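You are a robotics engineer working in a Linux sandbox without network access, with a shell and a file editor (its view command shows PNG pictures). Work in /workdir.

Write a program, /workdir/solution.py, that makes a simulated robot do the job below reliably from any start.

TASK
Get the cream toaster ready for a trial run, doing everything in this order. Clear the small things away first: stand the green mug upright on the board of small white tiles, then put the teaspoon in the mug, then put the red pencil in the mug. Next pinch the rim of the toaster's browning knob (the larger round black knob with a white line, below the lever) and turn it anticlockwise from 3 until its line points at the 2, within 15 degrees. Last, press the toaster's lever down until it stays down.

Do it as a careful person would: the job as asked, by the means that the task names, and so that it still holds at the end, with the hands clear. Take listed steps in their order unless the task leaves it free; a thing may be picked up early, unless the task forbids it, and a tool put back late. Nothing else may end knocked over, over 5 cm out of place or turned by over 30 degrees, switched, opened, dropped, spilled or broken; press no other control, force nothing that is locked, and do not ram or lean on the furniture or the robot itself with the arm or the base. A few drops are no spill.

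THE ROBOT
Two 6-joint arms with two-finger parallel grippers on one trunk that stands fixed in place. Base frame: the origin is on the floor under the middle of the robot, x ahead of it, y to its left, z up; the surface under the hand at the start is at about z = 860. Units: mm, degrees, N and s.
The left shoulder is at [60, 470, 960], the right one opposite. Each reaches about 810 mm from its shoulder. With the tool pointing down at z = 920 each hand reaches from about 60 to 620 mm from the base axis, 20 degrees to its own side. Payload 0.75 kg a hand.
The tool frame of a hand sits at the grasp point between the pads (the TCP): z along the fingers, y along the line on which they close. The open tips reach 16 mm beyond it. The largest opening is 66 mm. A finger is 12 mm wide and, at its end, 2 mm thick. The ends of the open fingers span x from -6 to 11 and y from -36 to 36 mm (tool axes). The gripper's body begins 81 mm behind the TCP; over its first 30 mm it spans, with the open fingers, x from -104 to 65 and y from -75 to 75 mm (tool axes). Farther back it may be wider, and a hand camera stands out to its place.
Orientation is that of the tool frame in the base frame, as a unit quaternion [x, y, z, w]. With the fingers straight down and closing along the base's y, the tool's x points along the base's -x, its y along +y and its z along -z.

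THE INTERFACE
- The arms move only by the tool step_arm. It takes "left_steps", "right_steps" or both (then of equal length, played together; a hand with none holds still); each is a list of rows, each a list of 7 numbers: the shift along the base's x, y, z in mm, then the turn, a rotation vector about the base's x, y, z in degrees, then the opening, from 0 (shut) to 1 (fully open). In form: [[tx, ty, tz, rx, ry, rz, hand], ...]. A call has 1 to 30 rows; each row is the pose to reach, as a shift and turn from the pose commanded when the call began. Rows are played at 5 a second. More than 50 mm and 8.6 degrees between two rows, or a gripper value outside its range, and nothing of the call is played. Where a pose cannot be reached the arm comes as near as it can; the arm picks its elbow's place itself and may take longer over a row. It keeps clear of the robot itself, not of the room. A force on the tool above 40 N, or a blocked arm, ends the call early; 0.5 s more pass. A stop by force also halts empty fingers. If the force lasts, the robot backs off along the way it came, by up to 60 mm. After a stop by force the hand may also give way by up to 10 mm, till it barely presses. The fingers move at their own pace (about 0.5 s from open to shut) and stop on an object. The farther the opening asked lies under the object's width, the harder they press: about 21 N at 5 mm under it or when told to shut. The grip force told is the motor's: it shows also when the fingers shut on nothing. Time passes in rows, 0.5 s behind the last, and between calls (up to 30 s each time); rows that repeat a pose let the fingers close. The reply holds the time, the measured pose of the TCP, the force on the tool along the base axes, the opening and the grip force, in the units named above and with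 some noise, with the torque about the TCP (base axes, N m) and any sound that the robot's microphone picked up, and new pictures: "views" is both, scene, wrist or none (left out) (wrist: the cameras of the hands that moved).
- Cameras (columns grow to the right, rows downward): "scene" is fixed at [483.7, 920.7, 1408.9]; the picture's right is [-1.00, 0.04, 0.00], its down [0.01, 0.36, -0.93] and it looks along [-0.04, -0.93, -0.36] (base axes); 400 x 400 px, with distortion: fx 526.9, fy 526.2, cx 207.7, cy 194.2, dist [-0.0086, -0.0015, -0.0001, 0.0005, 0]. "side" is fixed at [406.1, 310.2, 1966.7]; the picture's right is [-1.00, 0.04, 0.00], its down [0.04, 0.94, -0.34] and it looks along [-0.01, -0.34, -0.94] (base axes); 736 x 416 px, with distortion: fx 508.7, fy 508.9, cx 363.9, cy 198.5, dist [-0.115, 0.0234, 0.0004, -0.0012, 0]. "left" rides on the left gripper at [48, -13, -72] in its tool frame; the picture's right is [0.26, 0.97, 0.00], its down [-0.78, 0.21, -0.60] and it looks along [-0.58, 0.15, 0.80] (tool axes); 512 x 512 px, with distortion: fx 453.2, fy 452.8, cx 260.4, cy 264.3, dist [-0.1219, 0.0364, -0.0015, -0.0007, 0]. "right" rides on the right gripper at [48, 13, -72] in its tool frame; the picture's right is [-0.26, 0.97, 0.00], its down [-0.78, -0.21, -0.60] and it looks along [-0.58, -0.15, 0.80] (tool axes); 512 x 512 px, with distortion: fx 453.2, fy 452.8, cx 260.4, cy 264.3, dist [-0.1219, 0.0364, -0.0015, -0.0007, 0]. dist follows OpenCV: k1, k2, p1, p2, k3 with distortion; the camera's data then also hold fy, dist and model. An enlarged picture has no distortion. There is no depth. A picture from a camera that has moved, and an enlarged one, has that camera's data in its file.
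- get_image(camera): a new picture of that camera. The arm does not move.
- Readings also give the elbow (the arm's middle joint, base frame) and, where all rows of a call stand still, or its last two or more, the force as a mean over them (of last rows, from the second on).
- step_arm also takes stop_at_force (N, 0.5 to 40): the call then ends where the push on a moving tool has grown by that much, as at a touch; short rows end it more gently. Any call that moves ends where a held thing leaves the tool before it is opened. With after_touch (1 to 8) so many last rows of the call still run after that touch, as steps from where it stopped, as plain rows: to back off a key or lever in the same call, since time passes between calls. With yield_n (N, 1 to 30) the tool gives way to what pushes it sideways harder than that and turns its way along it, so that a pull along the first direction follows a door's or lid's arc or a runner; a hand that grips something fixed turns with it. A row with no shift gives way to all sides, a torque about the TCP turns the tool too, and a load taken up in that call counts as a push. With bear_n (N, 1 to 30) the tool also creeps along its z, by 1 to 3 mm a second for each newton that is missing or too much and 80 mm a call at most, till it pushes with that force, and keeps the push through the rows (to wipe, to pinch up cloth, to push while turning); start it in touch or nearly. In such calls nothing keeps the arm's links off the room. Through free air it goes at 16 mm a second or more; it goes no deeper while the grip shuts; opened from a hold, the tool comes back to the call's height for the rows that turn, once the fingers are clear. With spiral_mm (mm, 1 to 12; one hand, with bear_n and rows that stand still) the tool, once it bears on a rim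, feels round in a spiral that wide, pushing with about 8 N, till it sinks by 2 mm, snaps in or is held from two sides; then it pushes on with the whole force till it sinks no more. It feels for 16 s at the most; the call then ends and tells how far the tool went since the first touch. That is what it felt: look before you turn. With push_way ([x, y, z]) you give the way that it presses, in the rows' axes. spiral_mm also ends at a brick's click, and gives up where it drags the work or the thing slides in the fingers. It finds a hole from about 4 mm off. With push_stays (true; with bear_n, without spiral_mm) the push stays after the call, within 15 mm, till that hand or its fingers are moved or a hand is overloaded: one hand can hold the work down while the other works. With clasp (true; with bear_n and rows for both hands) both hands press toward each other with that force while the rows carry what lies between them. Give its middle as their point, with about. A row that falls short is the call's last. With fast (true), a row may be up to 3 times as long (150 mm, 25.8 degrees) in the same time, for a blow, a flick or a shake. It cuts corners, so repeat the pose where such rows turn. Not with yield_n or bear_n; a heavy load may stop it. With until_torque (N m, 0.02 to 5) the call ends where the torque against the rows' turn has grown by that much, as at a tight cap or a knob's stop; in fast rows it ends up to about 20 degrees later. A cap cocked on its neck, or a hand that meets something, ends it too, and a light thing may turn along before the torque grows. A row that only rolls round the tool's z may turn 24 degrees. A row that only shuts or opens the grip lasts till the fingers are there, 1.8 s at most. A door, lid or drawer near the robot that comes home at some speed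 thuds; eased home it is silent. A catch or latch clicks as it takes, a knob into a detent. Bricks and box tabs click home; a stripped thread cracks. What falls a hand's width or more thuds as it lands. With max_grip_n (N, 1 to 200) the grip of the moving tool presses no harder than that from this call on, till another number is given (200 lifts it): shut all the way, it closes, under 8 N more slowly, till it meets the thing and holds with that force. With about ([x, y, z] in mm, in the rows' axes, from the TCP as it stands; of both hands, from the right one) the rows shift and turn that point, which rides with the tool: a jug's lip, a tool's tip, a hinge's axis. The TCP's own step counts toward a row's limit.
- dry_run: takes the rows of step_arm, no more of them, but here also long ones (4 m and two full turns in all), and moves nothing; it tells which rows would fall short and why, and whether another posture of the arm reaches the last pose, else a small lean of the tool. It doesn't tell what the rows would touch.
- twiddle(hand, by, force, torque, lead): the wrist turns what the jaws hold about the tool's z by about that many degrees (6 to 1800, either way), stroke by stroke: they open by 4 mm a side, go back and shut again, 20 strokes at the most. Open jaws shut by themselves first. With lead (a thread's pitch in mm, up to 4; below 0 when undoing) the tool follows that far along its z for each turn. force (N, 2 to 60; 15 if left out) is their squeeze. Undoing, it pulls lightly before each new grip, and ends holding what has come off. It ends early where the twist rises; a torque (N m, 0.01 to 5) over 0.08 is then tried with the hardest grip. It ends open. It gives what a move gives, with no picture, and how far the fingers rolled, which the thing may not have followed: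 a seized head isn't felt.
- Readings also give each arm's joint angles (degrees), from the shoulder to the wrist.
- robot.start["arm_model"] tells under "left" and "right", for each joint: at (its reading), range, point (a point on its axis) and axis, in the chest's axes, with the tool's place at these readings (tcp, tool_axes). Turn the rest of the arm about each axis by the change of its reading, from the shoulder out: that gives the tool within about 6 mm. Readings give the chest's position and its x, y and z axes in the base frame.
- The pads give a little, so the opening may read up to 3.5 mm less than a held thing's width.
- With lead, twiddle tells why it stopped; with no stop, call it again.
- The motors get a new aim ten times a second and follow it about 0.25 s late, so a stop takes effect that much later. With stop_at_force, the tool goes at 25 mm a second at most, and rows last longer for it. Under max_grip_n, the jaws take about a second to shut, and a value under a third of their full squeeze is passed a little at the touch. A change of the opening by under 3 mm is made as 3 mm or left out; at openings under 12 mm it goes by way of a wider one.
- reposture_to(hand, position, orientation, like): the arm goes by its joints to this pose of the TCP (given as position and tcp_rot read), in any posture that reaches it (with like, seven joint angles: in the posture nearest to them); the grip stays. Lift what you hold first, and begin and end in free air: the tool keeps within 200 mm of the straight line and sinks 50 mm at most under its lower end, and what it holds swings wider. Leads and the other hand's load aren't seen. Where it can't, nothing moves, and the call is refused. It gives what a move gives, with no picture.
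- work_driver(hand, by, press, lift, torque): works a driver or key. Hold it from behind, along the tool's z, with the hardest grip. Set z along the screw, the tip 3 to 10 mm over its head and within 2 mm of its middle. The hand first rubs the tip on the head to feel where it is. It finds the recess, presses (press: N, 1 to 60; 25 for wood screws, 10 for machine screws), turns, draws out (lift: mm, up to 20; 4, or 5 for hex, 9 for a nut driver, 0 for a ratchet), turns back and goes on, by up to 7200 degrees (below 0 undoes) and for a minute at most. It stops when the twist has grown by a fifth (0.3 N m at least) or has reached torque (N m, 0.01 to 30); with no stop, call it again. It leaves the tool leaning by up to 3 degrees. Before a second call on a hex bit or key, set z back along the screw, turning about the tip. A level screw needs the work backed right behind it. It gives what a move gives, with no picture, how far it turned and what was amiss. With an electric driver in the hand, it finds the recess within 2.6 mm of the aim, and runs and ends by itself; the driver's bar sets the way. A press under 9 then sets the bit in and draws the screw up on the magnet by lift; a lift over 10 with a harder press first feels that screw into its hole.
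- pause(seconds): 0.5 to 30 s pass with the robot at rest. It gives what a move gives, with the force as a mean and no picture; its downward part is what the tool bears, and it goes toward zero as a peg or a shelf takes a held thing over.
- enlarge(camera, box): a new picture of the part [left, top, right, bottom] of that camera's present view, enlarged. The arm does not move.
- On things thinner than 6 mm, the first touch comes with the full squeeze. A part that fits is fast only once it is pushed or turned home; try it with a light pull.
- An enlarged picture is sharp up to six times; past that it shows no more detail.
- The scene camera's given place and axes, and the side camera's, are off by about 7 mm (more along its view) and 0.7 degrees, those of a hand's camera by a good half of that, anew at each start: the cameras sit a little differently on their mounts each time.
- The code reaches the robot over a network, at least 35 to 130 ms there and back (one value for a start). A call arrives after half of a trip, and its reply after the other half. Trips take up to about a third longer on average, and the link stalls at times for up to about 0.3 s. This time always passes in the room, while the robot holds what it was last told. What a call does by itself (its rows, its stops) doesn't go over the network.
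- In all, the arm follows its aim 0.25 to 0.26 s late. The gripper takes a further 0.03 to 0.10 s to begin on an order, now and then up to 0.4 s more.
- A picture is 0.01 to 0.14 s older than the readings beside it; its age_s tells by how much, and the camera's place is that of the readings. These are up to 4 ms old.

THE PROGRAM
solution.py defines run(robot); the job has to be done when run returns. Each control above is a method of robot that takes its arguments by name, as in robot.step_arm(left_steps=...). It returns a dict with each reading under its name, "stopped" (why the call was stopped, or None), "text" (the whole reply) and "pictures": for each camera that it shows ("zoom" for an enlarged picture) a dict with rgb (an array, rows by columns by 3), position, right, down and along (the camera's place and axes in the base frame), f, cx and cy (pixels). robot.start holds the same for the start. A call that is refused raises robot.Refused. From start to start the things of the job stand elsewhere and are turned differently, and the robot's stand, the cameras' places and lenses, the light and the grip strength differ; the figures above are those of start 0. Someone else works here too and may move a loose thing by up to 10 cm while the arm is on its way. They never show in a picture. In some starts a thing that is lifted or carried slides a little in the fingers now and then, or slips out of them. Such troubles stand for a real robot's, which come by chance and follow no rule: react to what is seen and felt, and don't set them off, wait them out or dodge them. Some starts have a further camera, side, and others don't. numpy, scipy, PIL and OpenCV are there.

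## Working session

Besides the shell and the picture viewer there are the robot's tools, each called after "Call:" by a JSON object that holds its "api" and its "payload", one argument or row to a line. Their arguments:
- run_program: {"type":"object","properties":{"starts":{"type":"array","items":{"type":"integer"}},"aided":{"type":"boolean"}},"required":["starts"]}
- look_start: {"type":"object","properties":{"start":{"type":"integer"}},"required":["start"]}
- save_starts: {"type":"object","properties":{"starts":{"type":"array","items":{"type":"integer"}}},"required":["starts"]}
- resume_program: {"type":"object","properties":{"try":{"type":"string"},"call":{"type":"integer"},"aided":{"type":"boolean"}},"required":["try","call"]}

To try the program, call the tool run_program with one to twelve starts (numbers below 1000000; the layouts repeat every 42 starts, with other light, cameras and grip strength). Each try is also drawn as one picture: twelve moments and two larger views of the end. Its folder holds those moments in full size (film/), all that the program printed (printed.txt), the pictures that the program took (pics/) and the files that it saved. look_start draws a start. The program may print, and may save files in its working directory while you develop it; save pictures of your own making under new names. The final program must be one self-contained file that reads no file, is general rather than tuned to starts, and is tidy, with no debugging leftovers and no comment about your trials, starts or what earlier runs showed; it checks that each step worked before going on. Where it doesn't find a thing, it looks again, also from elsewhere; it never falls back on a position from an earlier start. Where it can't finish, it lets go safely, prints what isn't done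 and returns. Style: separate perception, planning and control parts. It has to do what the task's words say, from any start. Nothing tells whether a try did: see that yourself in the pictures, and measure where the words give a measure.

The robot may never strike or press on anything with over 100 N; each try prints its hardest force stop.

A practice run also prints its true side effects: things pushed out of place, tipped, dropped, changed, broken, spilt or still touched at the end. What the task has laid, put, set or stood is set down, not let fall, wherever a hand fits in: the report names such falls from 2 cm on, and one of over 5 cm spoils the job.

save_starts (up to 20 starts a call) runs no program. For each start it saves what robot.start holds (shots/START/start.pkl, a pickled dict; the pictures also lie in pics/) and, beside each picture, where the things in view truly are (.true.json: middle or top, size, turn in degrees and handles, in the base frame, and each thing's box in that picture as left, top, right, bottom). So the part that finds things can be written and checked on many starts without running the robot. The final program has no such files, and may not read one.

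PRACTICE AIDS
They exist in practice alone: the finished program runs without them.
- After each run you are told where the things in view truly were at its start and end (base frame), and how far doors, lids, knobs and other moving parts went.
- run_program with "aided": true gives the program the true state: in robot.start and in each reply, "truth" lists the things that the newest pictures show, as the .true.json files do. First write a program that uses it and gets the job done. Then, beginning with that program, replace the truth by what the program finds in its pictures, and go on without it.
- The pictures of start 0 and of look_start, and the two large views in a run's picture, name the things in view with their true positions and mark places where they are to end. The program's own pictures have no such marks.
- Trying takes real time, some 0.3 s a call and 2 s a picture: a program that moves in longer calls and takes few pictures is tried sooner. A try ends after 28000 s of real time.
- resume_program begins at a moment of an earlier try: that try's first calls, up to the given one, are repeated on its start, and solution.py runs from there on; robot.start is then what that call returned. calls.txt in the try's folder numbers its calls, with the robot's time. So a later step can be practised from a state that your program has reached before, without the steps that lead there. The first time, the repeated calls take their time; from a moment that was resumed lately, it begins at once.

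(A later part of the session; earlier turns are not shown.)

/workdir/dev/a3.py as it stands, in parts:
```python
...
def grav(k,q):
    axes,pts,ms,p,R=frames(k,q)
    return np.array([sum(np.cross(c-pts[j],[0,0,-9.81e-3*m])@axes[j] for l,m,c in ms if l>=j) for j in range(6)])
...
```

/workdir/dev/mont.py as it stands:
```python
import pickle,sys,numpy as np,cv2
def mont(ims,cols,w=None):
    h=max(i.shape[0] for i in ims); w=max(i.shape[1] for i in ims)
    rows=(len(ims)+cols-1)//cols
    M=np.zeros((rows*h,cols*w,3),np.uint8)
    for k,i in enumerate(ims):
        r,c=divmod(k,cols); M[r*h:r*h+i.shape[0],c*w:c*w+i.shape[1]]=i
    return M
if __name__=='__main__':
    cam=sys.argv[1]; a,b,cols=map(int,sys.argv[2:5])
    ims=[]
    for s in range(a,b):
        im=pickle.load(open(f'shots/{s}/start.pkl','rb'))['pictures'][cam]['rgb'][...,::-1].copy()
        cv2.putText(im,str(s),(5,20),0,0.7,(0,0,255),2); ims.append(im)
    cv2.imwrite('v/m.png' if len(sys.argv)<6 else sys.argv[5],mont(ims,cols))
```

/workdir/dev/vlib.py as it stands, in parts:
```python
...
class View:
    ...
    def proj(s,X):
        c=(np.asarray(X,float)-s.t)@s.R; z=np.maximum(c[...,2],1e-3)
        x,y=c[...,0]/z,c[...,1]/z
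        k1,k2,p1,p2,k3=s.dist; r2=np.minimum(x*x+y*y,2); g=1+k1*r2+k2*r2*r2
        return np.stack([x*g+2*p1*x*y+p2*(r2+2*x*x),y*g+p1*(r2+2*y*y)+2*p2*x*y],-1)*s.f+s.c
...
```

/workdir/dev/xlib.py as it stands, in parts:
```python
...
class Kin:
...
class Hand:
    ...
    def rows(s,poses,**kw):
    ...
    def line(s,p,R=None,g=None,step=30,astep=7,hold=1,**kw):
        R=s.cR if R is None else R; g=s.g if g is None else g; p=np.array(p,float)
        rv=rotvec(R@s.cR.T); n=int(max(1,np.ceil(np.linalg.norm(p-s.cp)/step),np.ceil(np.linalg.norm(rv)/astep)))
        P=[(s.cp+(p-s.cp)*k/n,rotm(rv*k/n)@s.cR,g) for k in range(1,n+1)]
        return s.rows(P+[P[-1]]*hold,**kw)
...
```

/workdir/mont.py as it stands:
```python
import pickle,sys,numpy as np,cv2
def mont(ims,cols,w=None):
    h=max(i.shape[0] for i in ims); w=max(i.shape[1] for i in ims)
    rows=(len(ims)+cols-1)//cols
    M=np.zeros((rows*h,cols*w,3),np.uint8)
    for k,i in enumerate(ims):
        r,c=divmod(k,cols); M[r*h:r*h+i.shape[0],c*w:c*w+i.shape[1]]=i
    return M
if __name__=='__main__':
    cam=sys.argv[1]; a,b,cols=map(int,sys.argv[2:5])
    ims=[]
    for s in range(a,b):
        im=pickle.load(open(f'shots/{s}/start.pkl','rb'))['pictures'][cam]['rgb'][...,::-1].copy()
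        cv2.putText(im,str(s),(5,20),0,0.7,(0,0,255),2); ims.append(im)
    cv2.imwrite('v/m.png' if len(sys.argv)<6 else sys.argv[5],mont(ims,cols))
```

View /workdir/v/m.png

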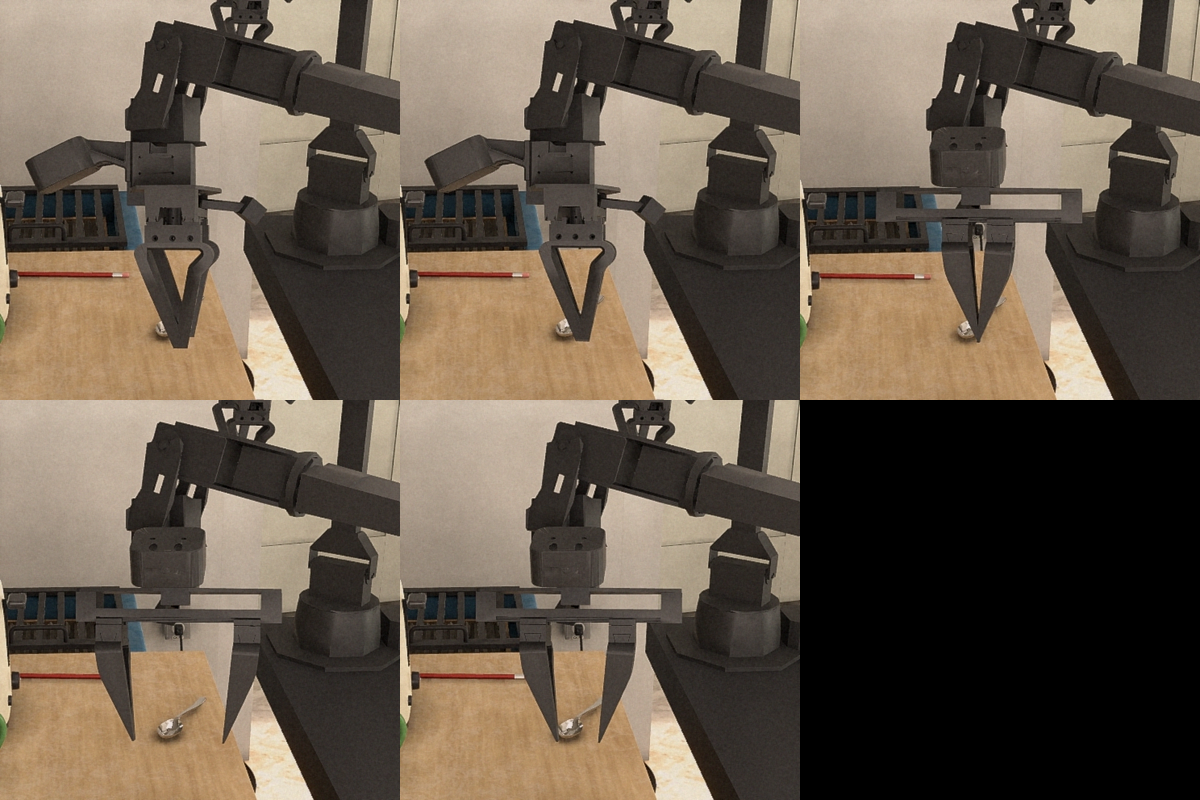

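View /workdir/start0/pics/000_side.png

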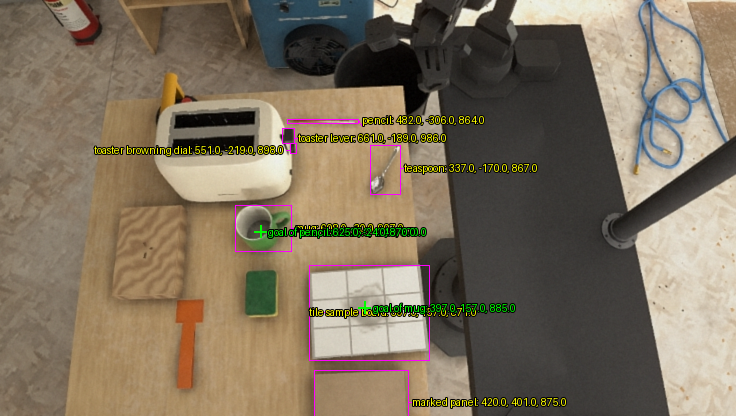

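```bash
cd /workdir && cat > dev/a8.py <<'E'
import sys; sys.path.insert(0,'dev')
from vlib import *
import json,glob
from mont import mont
fs=sorted(glob.glob('runs/006_start0/pics/*_zoom.png'))
sc=np.array([483.7, 920.7, 1408.9])
p=np.array([400,280,1090.]); d=p+[0,0,80]-sc; d/=np.linalg.norm(d)
z=np.array([0,0,-1.]); z-=d*(z@d); z/=np.linalg.norm(z)
Rs=np.c_[np.cross(-d,z),-d,z]; Rf=np.c_[d,np.cross(z,d),z]
out=[]
for f,R,ax,tip in((fs[1],Rs,0,(181,341)),(fs[2],Rf,1,(178,342)),(fs[3],Rf,1,(178,342))):
    j=json.load(open(f[:-4]+'.json')); j['rgb']=cv2.imread(f); v=View(j)
    S=3; a=np.arange(-120,100,1/S); zz=np.arange(-240,30,1/S)
    A,Z=np.meshgrid(a,zz)
    P=p+A[...,None]*R[:,ax]+Z[...,None]*R[:,2]
    uv=v.proj(P)+np.array(tip)-v.proj(p+16*R[:,2])
    im=cv2.remap(v.rgb,uv[...,0].astype('f4'),uv[...,1].astype('f4'),cv2.INTER_CUBIC)
    im=(255*(im/255.)**0.6).astype('u1')
    for t in range(-120,100,20):
        cv2.line(im,((t+120)*S,0),((t+120)*S,im.shape[0]),(0,0,255) if t==0 else (255,200,0),1); cv2.putText(im,str(t),((t+120)*S+2,12),0,.4,(0,0,255))
    for t in range(-240,30,20):
        cv2.line(im,(0,(t+240)*S),(im.shape[1],(t+240)*S),(0,0,255) if t==0 else (255,200,0),1); cv2.putText(im,str(t),(2,(t+240)*S-2),0,.4,(0,0,255))
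    out.append(im)
cv2.imwrite('v/m.png',mont(out,3))
E
PYTHONPATH=$PYTHONPATH python dev/a8.py
```

```text
(no output)
```

View /workdir/v/m.png

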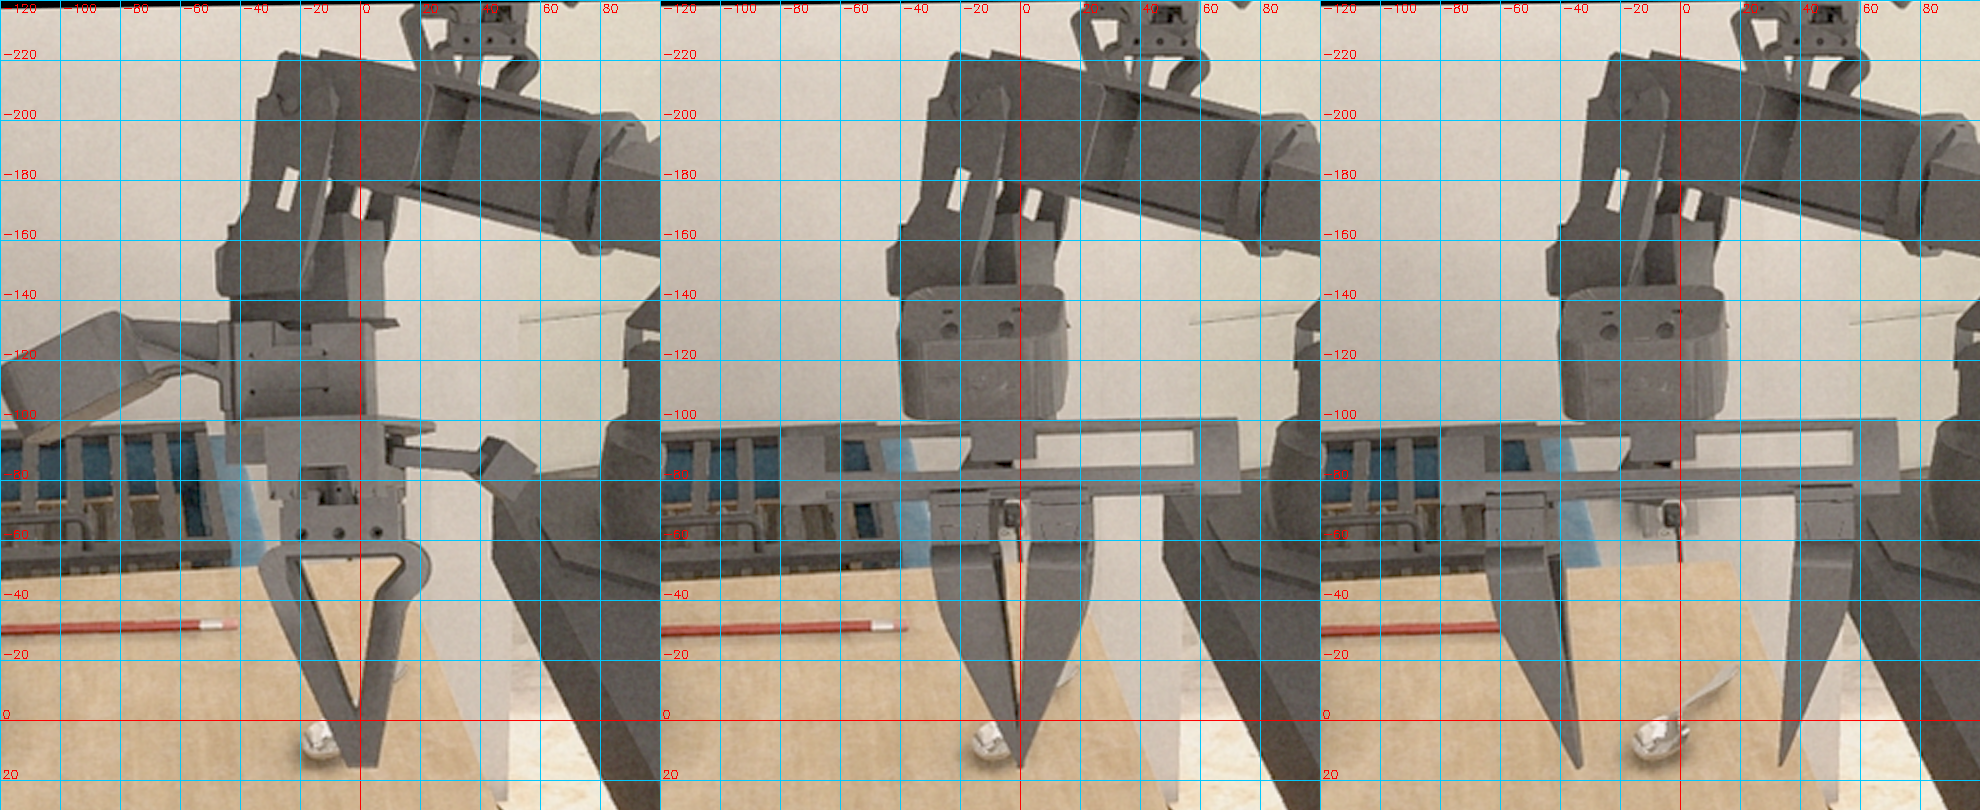

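```bash
cd /workdir && python mont.py scene 0 20 5 v/m.png && python -c "
import pickle,cv2,numpy as np
from mont import mont
st,log=pickle.load(open('runs/004_start32/log.pkl','rb'))
ims=[p['rgb'][...,::-1] for r in log for c,p in r['pictures'].items() if c in('left','right')]
print(len(ims)); cv2.imwrite('v/m2.png',cv2.resize(mont(ims[::4][:12],4),None,fx=.75,fy=.75,interpolation=cv2.INTER_AREA))
"; cat dev/x2.py dev/a3.py dev/a4.py dev/a6.py
```

```text
44
def run(robot):
    log=[]
    T={t['name']:t for t in robot.start['truth']}
    B=np.array(T['tile sample board']['centre'],float)+[0,0,11]
    H={s:Hand(robot,s,log) for s in('left','right')}
    rng=np.random.default_rng(int(B[0]+B[1]))
    park=np.array([-15,-25,85,0,100,0.])
    for h in H.values(): h.joint(*h.kin.fk(park),views='none')
    for side,h in H.items():
        s=h.kin.sg; qs=[]
        for k in range(200000):
            q=rng.uniform([-20,-50,15,-100,25,-165],[85,50,140,100,120,165])
            p,R=h.kin.fk(q); c=p+R@[48,13*s,-72]; al=R@np.array([-0.45,-0.12*s,0.885])
            d=B-c; n=np.linalg.norm(d)
            if 230<n<480 and d@al/n>0.985 and p[2]>1030 and -d[2]/n>0.5 and 230<p[0]<470 and (p-199*R[:,2])[2]>1080: qs.append(q)
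            if len(qs)>=22: break
        q=park
        while qs:
            i=int(np.argmin([np.abs((a-q)*[2,2,2,1,1,.5]).max() for a in qs])); q=qs.pop(i)
            r=h.joint(*h.kin.fk(q),views='wrist',hold=3); r['qc']=q
            if any('out of reach' in k for k in r):
                print('SHORT',r['text'].split('\n')[1:3]); r['short']=1
                robot.reposture_to(hand=side,position=list(h.cp),orientation=list(Rot.from_matrix(h.cR).as_quat()))
        h.joint(*h.kin.fk(park),views='none')
    pickle.dump((robot.start,log),open('log.pkl','wb'))
import sys; sys.path.insert(0,'dev')
from vlib import *
np.set_printoptions(precision=2)
D=pickle.load(open('dev/cal.pkl','rb'))
def frames(k,q):
    A0=rz(k.sg*q[0]);A=A0@ry(q[1]); e=k.sh+A@[59.55,0,300]
    B=A@ry(q[2]-90); w=e+B@[300,0,0]; C=B@rx(k.sg*q[3]); E=C@ry(q[4]); R=E@rx(k.sg*q[5])@T0; p=w+199.8*R[:,2]
    axes=[np.array([0,0,k.sg]),A[:,1],A[:,1],k.sg*B[:,0],C[:,1],k.sg*E[:,0]]; pts=[k.sh,k.sh,e,w,w,w]
    ms=[(1,.7926,k.sh+A@[20.7,0,226.5]),(2,.3222,e+B@[105.7,0,0]),(3,.4148,e+C@[251.3,6.8,0]),(4,.1154,w+E@[46.7,0,10.6]),(5,.2517,p+R@[-4,0,-90.5]),(5,.4216,p+R@[-34,0,-105.6]),(5,.1726,p+R@[-10,0,-65])]
    return axes,pts,ms,p,R
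def grav(k,q):
    axes,pts,ms,p,R=frames(k,q)
    return np.array([sum(np.cross(c-pts[j],[0,0,-9.81e-3*m])@axes[j] for l,m,c in ms if l>=j) for j in range(6)])
if __name__=='__main__':
  for s in (0,32,39,25):
    for side in('left','right'):
        k=Kin(side); O=[o for o in D if o['s']==s and o['side']==side and o['ok']>.75 and o['res']<.9 and np.linalg.norm(rotvec(o['wR']@o['vR'].T))<10]
        Rc=Rot.from_matrix([o['R'].T@o['vR'] for o in O]).mean().as_matrix(); tc=np.array([48,13*k.sg,-72.])
        G=[grav(k,o['q']) for o in O]
        for name,mask in(('off',[1,0,0,0]),('off+comp',[1,1,0,0]),('off+play',[1,0,1,0]),('off+comp+play',[1,1,1,0]),('all+dir',[1,1,1,1])):
            def res(x):
                r=[]
                for o,g in zip(O,G):
                    dq=x[:6]+mask[1]*x[6:12]*g+mask[2]*x[12:18]*np.tanh(g/np.array([1,.3,.2,.05,.05,.02]))+mask[3]*x[27:33]*np.sign(o['qc']-o['qp'])
                    p,R=k.fk(o['q']+dq); ct=p+R@(tc+x[18:21]); cR=R@rotm(x[21:24])@Rc
                    Z=rz(x[26]); wt=Z@(o['wt']-o['c'])+o['c']+[x[24],x[25],0]; wR=Z@o['wR']
                    # error of board centre in camera frame + rotation
                    cc=o['c']+[x[24],x[25],0]
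                    r+=[*((cc-ct)@cR-(cc-wt)@wR),*(rotvec(cR@wR.T)*3)]
                return np.r_[r,x[:18]/5,x[18:21]/3,x[21:24]/.4,x[24:27]/.4,x[27:]/3]
            f=least_squares(res,np.zeros(33),loss='soft_l1',f_scale=2); r=f.fun[:-33].reshape(-1,6); x=f.x
            print(s,side,len(O),name,'rms',np.sqrt((r**2).mean(0))/[1,1,1,3,3,3])
            if name in('off+comp+play','all+dir'): print('    off',x[:6],'comp',x[6:12],'play',x[12:18],'cam',x[18:24],'dir',x[27:])
import sys; sys.path.insert(0,'dev')
from a3 import *
groups=dict(off=(6,3),cam=(3,4),camr=(3,.4),b=(3,.4),base=(3,20),tilt=(2,3),ln=(3,10),camr2=(3,4),scale=(6,.05),harm=(12,2),comp=(6,3),play=(6,1),twist=(4,2))
def model(k,o,g,P):
    q=o['q']; z=lambda n:P.get(n,np.zeros(groups[n][0]))
    a=np.radians(q)
    q=q+z('off')+z('scale')*(q-[40,10,70,0,80,0])+z('harm')[:6]*np.sin(a)+z('harm')[6:]*np.cos(a)+z('comp')*g+z('play')*np.tanh(g/np.array([1,.3,.2,.05,.05,.02]))
    tw=z('twist')
    A=rotm([*z('tilt'),0])@rz(k.sg*q[0])@rx(tw[0])@ry(q[1]); e=k.sh+z('base')+A@[59.55,0,300+z('ln')[0]]
    B=A@rz(tw[1])@ry(q[2]-90); w=e+B@[300+z('ln')[1],z('ln')[2],0]
    R=B@rz(tw[2])@rx(k.sg*q[3])@ry(q[4])@rz(tw[3])@rx(k.sg*q[5])@T0
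    return w+199.8*R[:,2],R
sets=[(s,side) for s in (0,32,39,25) for side in('left','right')]
def run(extra,verbose=False):
  tot=[]
  for s,side in sets:
        k=Kin(side); O=[o for o in D if o['s']==s and o['side']==side and o['ok']>.75 and o['res']<.3 and np.linalg.norm(rotvec(o['wR']@o['vR'].T))<10]
        Rc=Rot.from_matrix([o['R'].T@o['vR'] for o in O]).mean().as_matrix(); tc=np.array([48,13*k.sg,-72.])
        G=[grav(k,o['q']) for o in O]
        names=['off','cam','camr','b']+extra; sig=np.concatenate([[groups[n][1]]*groups[n][0] for n in names])
        def unpack(x):
            P={};i=0
            for n in names: P[n]=x[i:i+groups[n][0]]; i+=groups[n][0]
            return P
        def res(x):
            P=unpack(x); r=[]
            for o,g in zip(O,G):
                p,R=model(k,o,g,P); ct=p+R@(tc+P['cam']); cR=R@rotm(P['camr']+P.get('camr2',0))@Rc
                cc=o['c']+[P['b'][0],P['b'][1],0]
                Z=rz(P['b'][2]); wt=Z@(o['wt']-o['c'])+cc; wR=Z@o['wR']
                r+=[*((cc-ct)@cR-(cc-wt)@wR),*(rotvec(cR@wR.T)*3)]
            return np.r_[r,x/sig]
        f=least_squares(res,np.zeros(len(sig)),loss='soft_l1',f_scale=2,max_nfev=12); r=f.fun[:-len(sig)].reshape(-1,6); tot.append(r)
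        if verbose: print(s,side,np.sqrt((r**2).mean(0))/[1,1,1,3,3,3],unpack(f.x))
  r=np.vstack(tot); print(extra,np.sqrt((r**2).mean(0))/[1,1,1,3,3,3],flush=True)
if __name__=='__main__':
  for e in sys.argv[1:]: run([a for a in e.strip('+').split(',') if a],e.endswith('+'))
import sys; sys.path.insert(0,'dev')
from vlib import *
from scipy.sparse import lil_matrix
np.set_printoptions(precision=3)
V=[]
for s in (25,39):
  st,log=pickle.load(open(f'runs/004_start{s}/log.pkl','rb'))
  b=[t for t in st['truth'] if t['name']=='tile sample board'][0]; c=np.array(b['centre'])+[0,0,11]
  for r in log[2:40:2]:
    side=r['cmd'][0]
    if side not in r['pictures']: continue
    v=View(r['pictures'][side]); x,P,N,e,n=fit_board(v,c,b['yaw'],full=True); w=v.moved(x,c)
    if np.linalg.norm(x[:3])>8 or len(P)<220: continue
    w.t=(w.t-c)@rz(b['yaw']); w.R=rz(b['yaw']).T@w.R
    V.append((w,P,N,e,n))
print(len(V))
w=V[4][0]
g=np.stack(np.meshgrid(np.arange(-130,130,.2),np.arange(-100,100,.2)),-1); uv=w.proj(np.dstack([g,0*g[...,:1]])).astype(np.float32)
cv2.imwrite('v/a.png',cv2.remap(w.rgb[...,::-1],uv[...,0],uv[...,1],cv2.INTER_CUBIC))
lv=[np.array([-118,-42,-38,38,42,118.]),np.array([-88,-32,-28,28,32,88.])]
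for free in (0,1):
  def res(x):
    r=[]
    for i,(w,P,N,e,n) in enumerate(V):
        u=w.moved(x[18+6*i:24+6*i],np.zeros(3)); Q=P.copy()
        u.f=w.f*(1+x[12:14]/100); u.c=w.c+x[14:16]; u.dist=w.dist+np.r_[x[16:18]/100,0,0,0]
        for ax in(0,1):
            m=N[:,ax]!=0; Q[m,ax]+=x[6*ax:6*ax+6][np.searchsorted(lv[ax],P[m,ax])]
        r.append(((u.proj(Q)-e)*n).sum(1))
    return np.concatenate(r+[x[:12]*.3,x[12:18]*(.01 if free else 100)])
  S=lil_matrix((len(res(np.zeros(18+6*len(V)))),18+6*len(V))); k=0; S[:,:18]=1
  for i,v in enumerate(V): S[k:k+len(v[1]),18+6*i:24+6*i]=1; k+=len(v[1])
  from scipy.optimize._numdiff import approx_derivative
  f=least_squares(res,np.zeros(18+6*len(V)),jac=lambda x:approx_derivative(res,x,method='2-point',sparsity=S).toarray(),loss='cauchy',f_scale=.3,max_nfev=40)
  print(lv[0]+f.x[:6],lv[1]+f.x[6:12],f.x[12:18],np.median(np.abs(f.fun)),f.cost)
```

View /workdir/v/m.png

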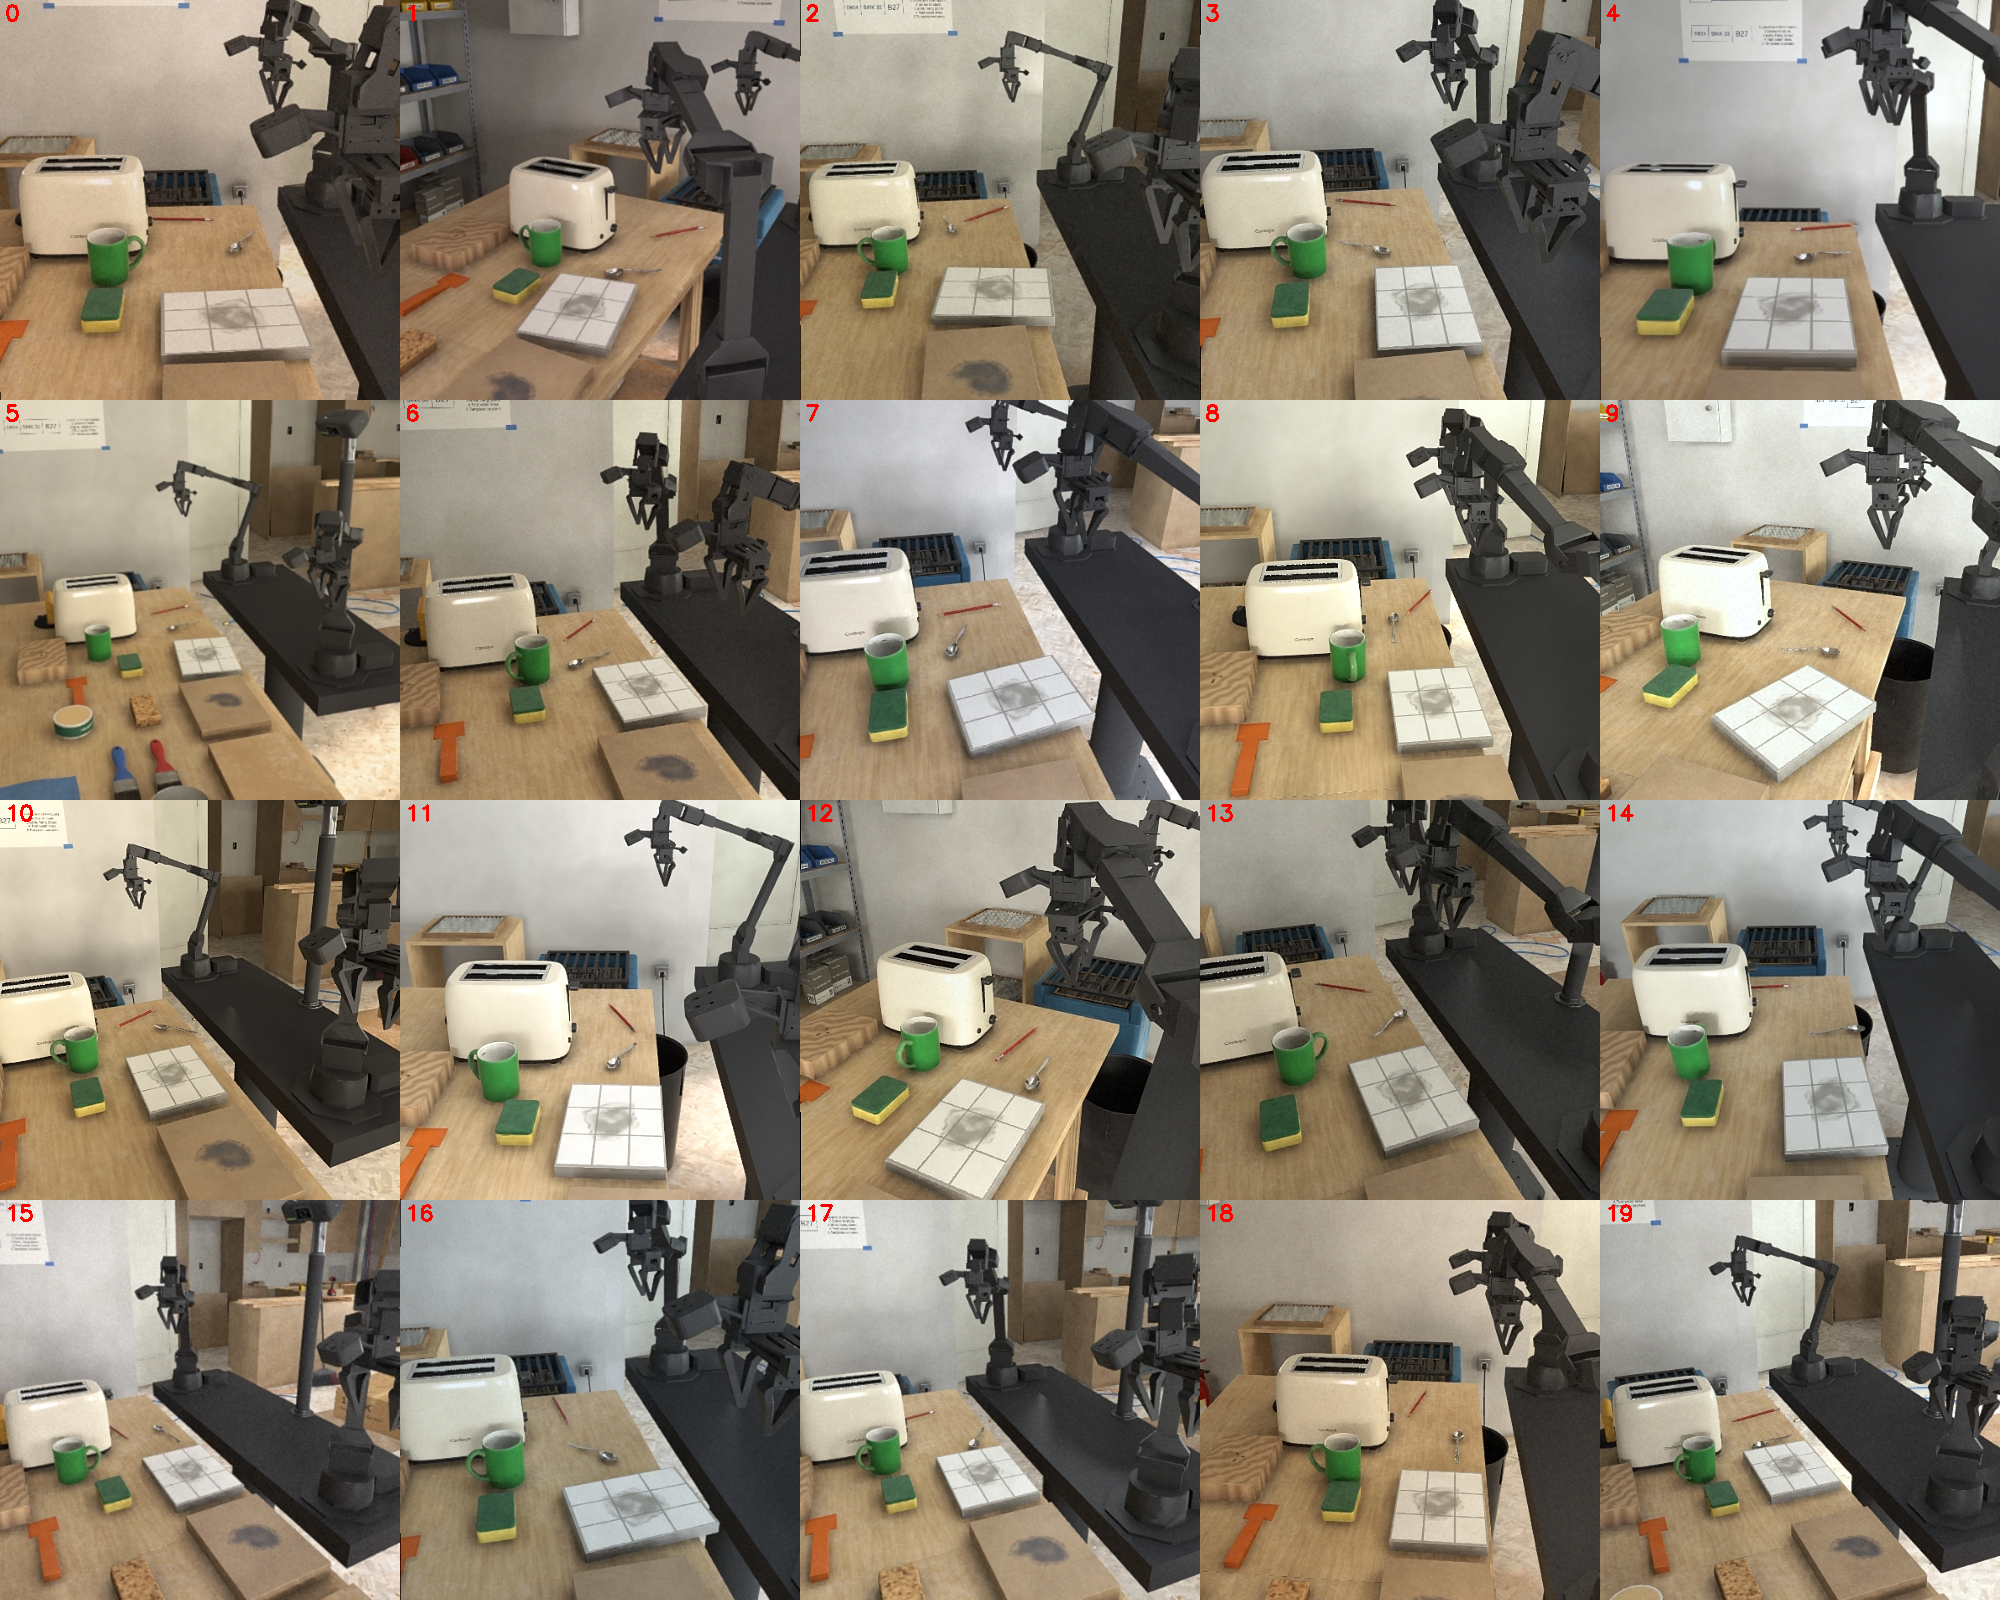

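View /workdir/v/m2.png

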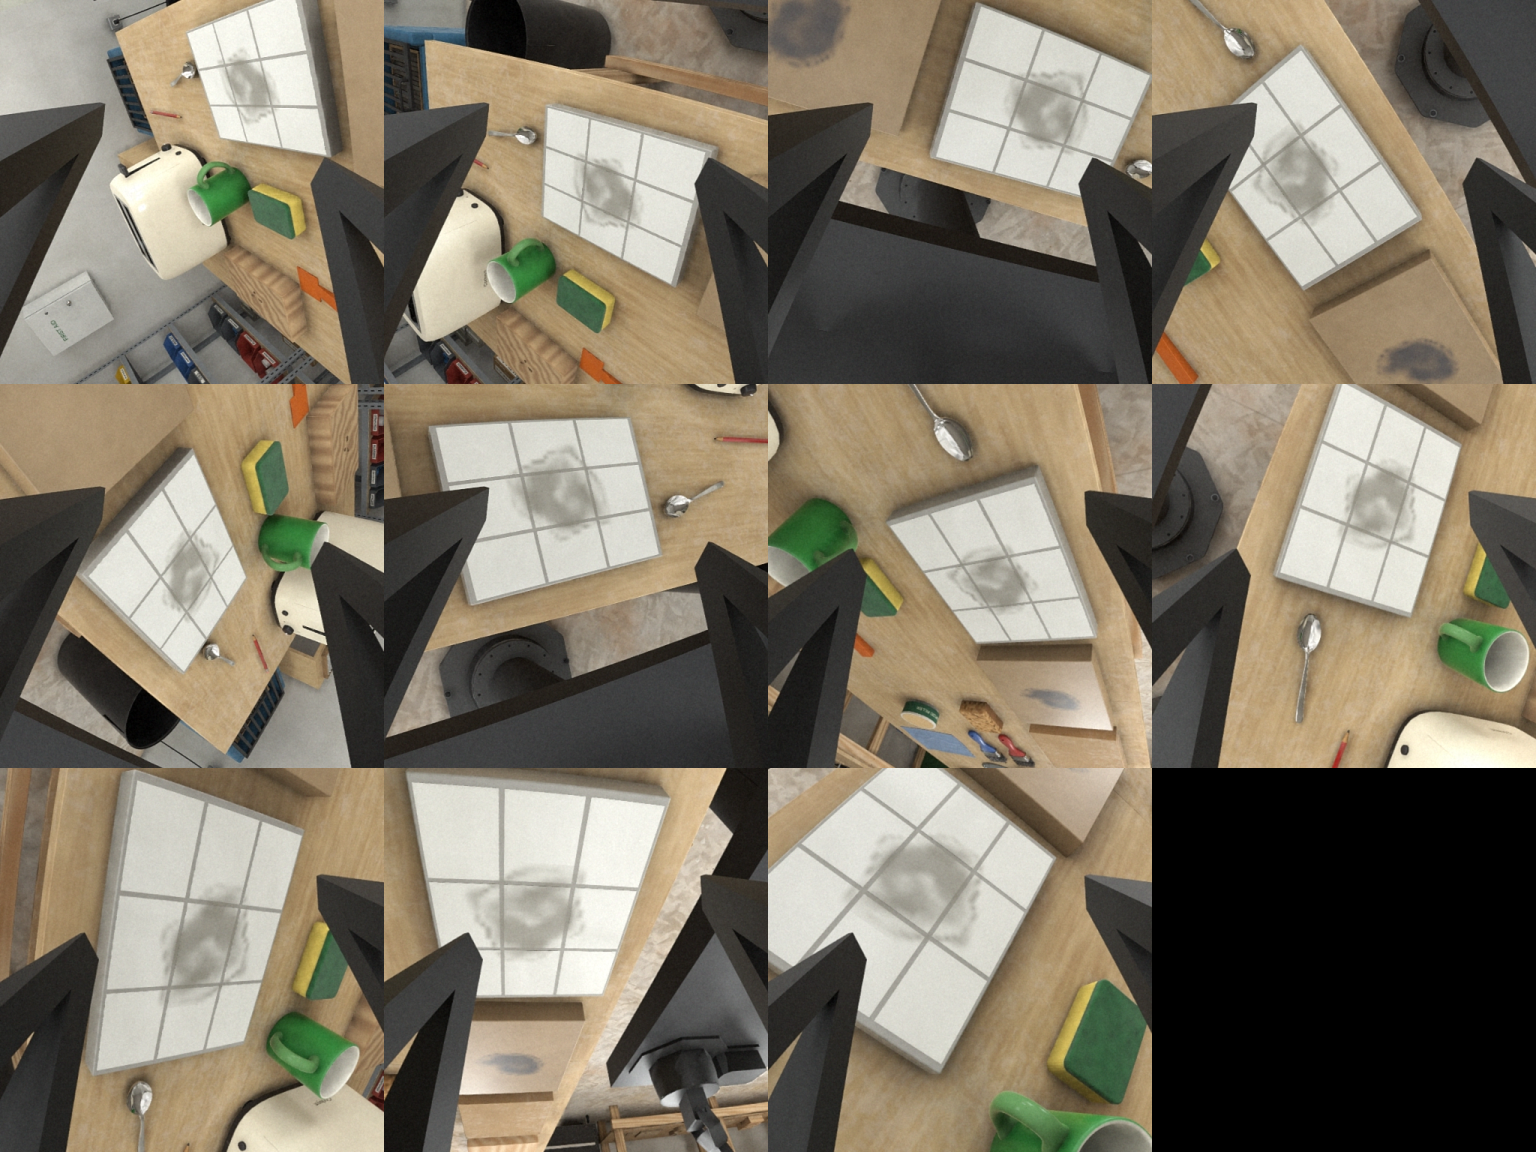

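```bash
cd /workdir && cat dev/x3.py dev/a7.py; cat > dev/a9.py <<'E'
import sys; sys.path.insert(0,'dev')
from a3 import *
np.set_printoptions(precision=2,suppress=True)
for f in ['005_start1','005_start2','005_start3']:
    st,log=pickle.load(open(f'runs/{f}/log.pkl','rb'))
    for side in('left','right'):
        k=Kin(side); rows=[]; prev=None
        for r in log:
            if 'qc' not in r or r['cmd'][0]!=side: continue
            q=np.delete(np.array(r[side+'_joint angles']),2); e=q-r['qc']
            if prev is not None and np.abs(e).max()<8: rows.append((q,e,q-prev,grav(k,q)))
            prev=q
        if not rows: continue
        Q,E,D,G=map(np.array,zip(*rows)); print(f,side,len(rows))
        for j in range(6):
            m=np.abs(D[:,j])>0.5; s=np.sign(D[m,j]); g=G[m,j]
            A=np.c_[g,-s,-s*np.abs(g)]
            if j==0: A=A[:,1:2]
            x=np.linalg.lstsq(A,E[m,j],rcond=None)[0]; print('  j',j+1,m.sum(),'x',x,'rms %.2f'%(A@x-E[m,j]).std(),'g',g.min().round(1),g.max().round(1))
E
python dev/a9.py
```

```text
import builtins
def run(robot):
    log=[]; rng=np.random.default_rng(int(robot.start['left_position'][2]*10))
    global print
    print=lambda *a,**k:None
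    for side in('left','right'):
        h=Hand(robot,side,log)
        for q in ([0,-20,85,0,100,0],[5,10,70,0,80,40],[0,30,30,20,70,-60],[-10,15,55,-40,40,120],[0,-30,110,30,70,0]):
            q=np.array(q,float); p,R=h.kin.fk(q)
            if not log or log[-1]['cmd'][0]!=side:
                r=robot.reposture_to(hand=side,position=list(p),orientation=list(Rot.from_matrix(R).as_quat())); h.cp,h.cR=p,R; h.read(r)
                r=dict(r); r['cmd']=(side,p,R,1); r['qc']=q; log.append(r)
            qq=q.copy()
            for k,(amp,hold) in enumerate([(0,1),(0,5),(4,1),(0,3),(4,0),(0,3),(1,1),(.5,1),(.5,1),(3,2),(1,1),(.3,1),(3,1),(3,1)]):
                qq=qq+amp*rng.choice([-1,1],6)*rng.uniform(.6,1.2,6)
                r=h.joint(*h.kin.fk(qq),views='none',hold=hold); r['qc']=qq.copy(); r['hold']=hold
        h.joint(*h.kin.fk(np.array([-15,-25,85,0,100,0.])),views='none')
    pickle.dump((robot.start,log),open('log.pkl','wb'))
import sys; sys.path.insert(0,'dev')
from a3 import *
np.set_printoptions(precision=1)
st,log=pickle.load(open('runs/005_start1/log.pkl','rb'))
qp=None
for r in log[:44]:
    side=r['cmd'][0]
    if 'qc' not in r: continue
    q=np.delete(r[side+'_joint angles'],2)
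    if qp is not None: print(r.get('hold'),'dc',r['qc']-cp,'dq',q-qp,'e',q-r['qc'],'g',grav(Kin(side),q)[1:],r[side+'_wrist_force'])
    qp=q;cp=r['qc']
005_start1 left 56
  j 1 34 x [0.14] rms 0.15 g 0.0 0.0
  j 2 28 x [0.18 0.72 0.05] rms 0.15 g 1.8 8.8
  j 3 27 x [ 0.09  0.8  -0.08] rms 0.34 g 4.1 4.7
  j 4 31 x [ 0.69  0.16 -0.05] rms 0.14 g -0.4 0.2
  j 5 30 x [ 0.33  0.59 -0.79] rms 0.27 g 0.3 0.9
  j 6 31 x [-0.56  0.11  0.28] rms 0.20 g -0.1 0.1
005_start1 right 56
  j 1 29 x [0.19] rms 0.16 g 0.0 0.0
  j 2 26 x [0.14 0.54 0.03] rms 0.33 g 2.2 8.8
  j 3 31 x [ 0.13  0.57 -0.03] rms 0.55 g 3.5 4.8
  j 4 31 x [0.25 0.14 0.35] rms 0.17 g -0.4 0.1
  j 5 27 x [-0.03  0.51 -0.51] rms 0.33 g 0.2 0.9
  j 6 30 x [-0.42  0.16 -0.4 ] rms 0.23 g -0.1 0.1
005_start2 left 56
  j 1 29 x [0.17] rms 0.15 g 0.0 0.0
  j 2 27 x [0.18 0.65 0.04] rms 0.19 g 1.0 9.0
  j 3 31 x [ 0.09  1.31 -0.19] rms 0.48 g 3.7 4.7
  j 4 29 x [0.55 0.09 0.27] rms 0.17 g -0.4 0.1
  j 5 31 x [0.25 0.11 0.15] rms 0.27 g 0.2 0.8
  j 6 33 x [1.87 0.08 2.69] rms 0.21 g -0.1 0.1
005_start2 right 56
  j 1 32 x [0.18] rms 0.17 g 0.0 0.0
  j 2 30 x [0.16 0.29 0.1 ] rms 0.21 g 1.5 8.8
  j 3 29 x [ 0.12  4.84 -1.01] rms 0.34 g 4.3 4.7
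  j 4 29 x [ 0.71  0.2  -0.37] rms 0.17 g -0.5 0.2
  j 5 33 x [0.28 0.11 0.06] rms 0.26 g 0.2 0.9
  j 6 31 x [ 0.43  0.23 -0.71] rms 0.20 g -0.1 0.1
005_start3 left 56
  j 1 30 x [0.21] rms 0.17 g 0.0 0.0
  j 2 25 x [0.19 0.53 0.09] rms 0.16 g 1.2 8.9
  j 3 29 x [ 0.03  0.39 -0.05] rms 0.42 g 3.7 4.8
  j 4 31 x [0.6  0.1  0.38] rms 0.21 g -0.4 0.2
  j 5 30 x [ 0.43  0.27 -0.07] rms 0.28 g 0.2 0.7
  j 6 32 x [ 0.42  0.23 -0.01] rms 0.20 g -0.1 0.1
005_start3 right 56
  j 1 29 x [0.16] rms 0.14 g 0.0 0.0
  j 2 23 x [0.15 0.53 0.06] rms 0.17 g 1.5 10.0
  j 3 29 x [ 0.1   0.89 -0.11] rms 0.33 g 4.1 4.9
  j 4 29 x [0.47 0.15 0.08] rms 0.15 g -0.6 0.2
  j 5 30 x [ 0.17  0.15 -0.02] rms 0.22 g 0.0 0.8
  j 6 29 x [-1.45  0.17 -0.52] rms 0.20 g -0.1 0.1
```

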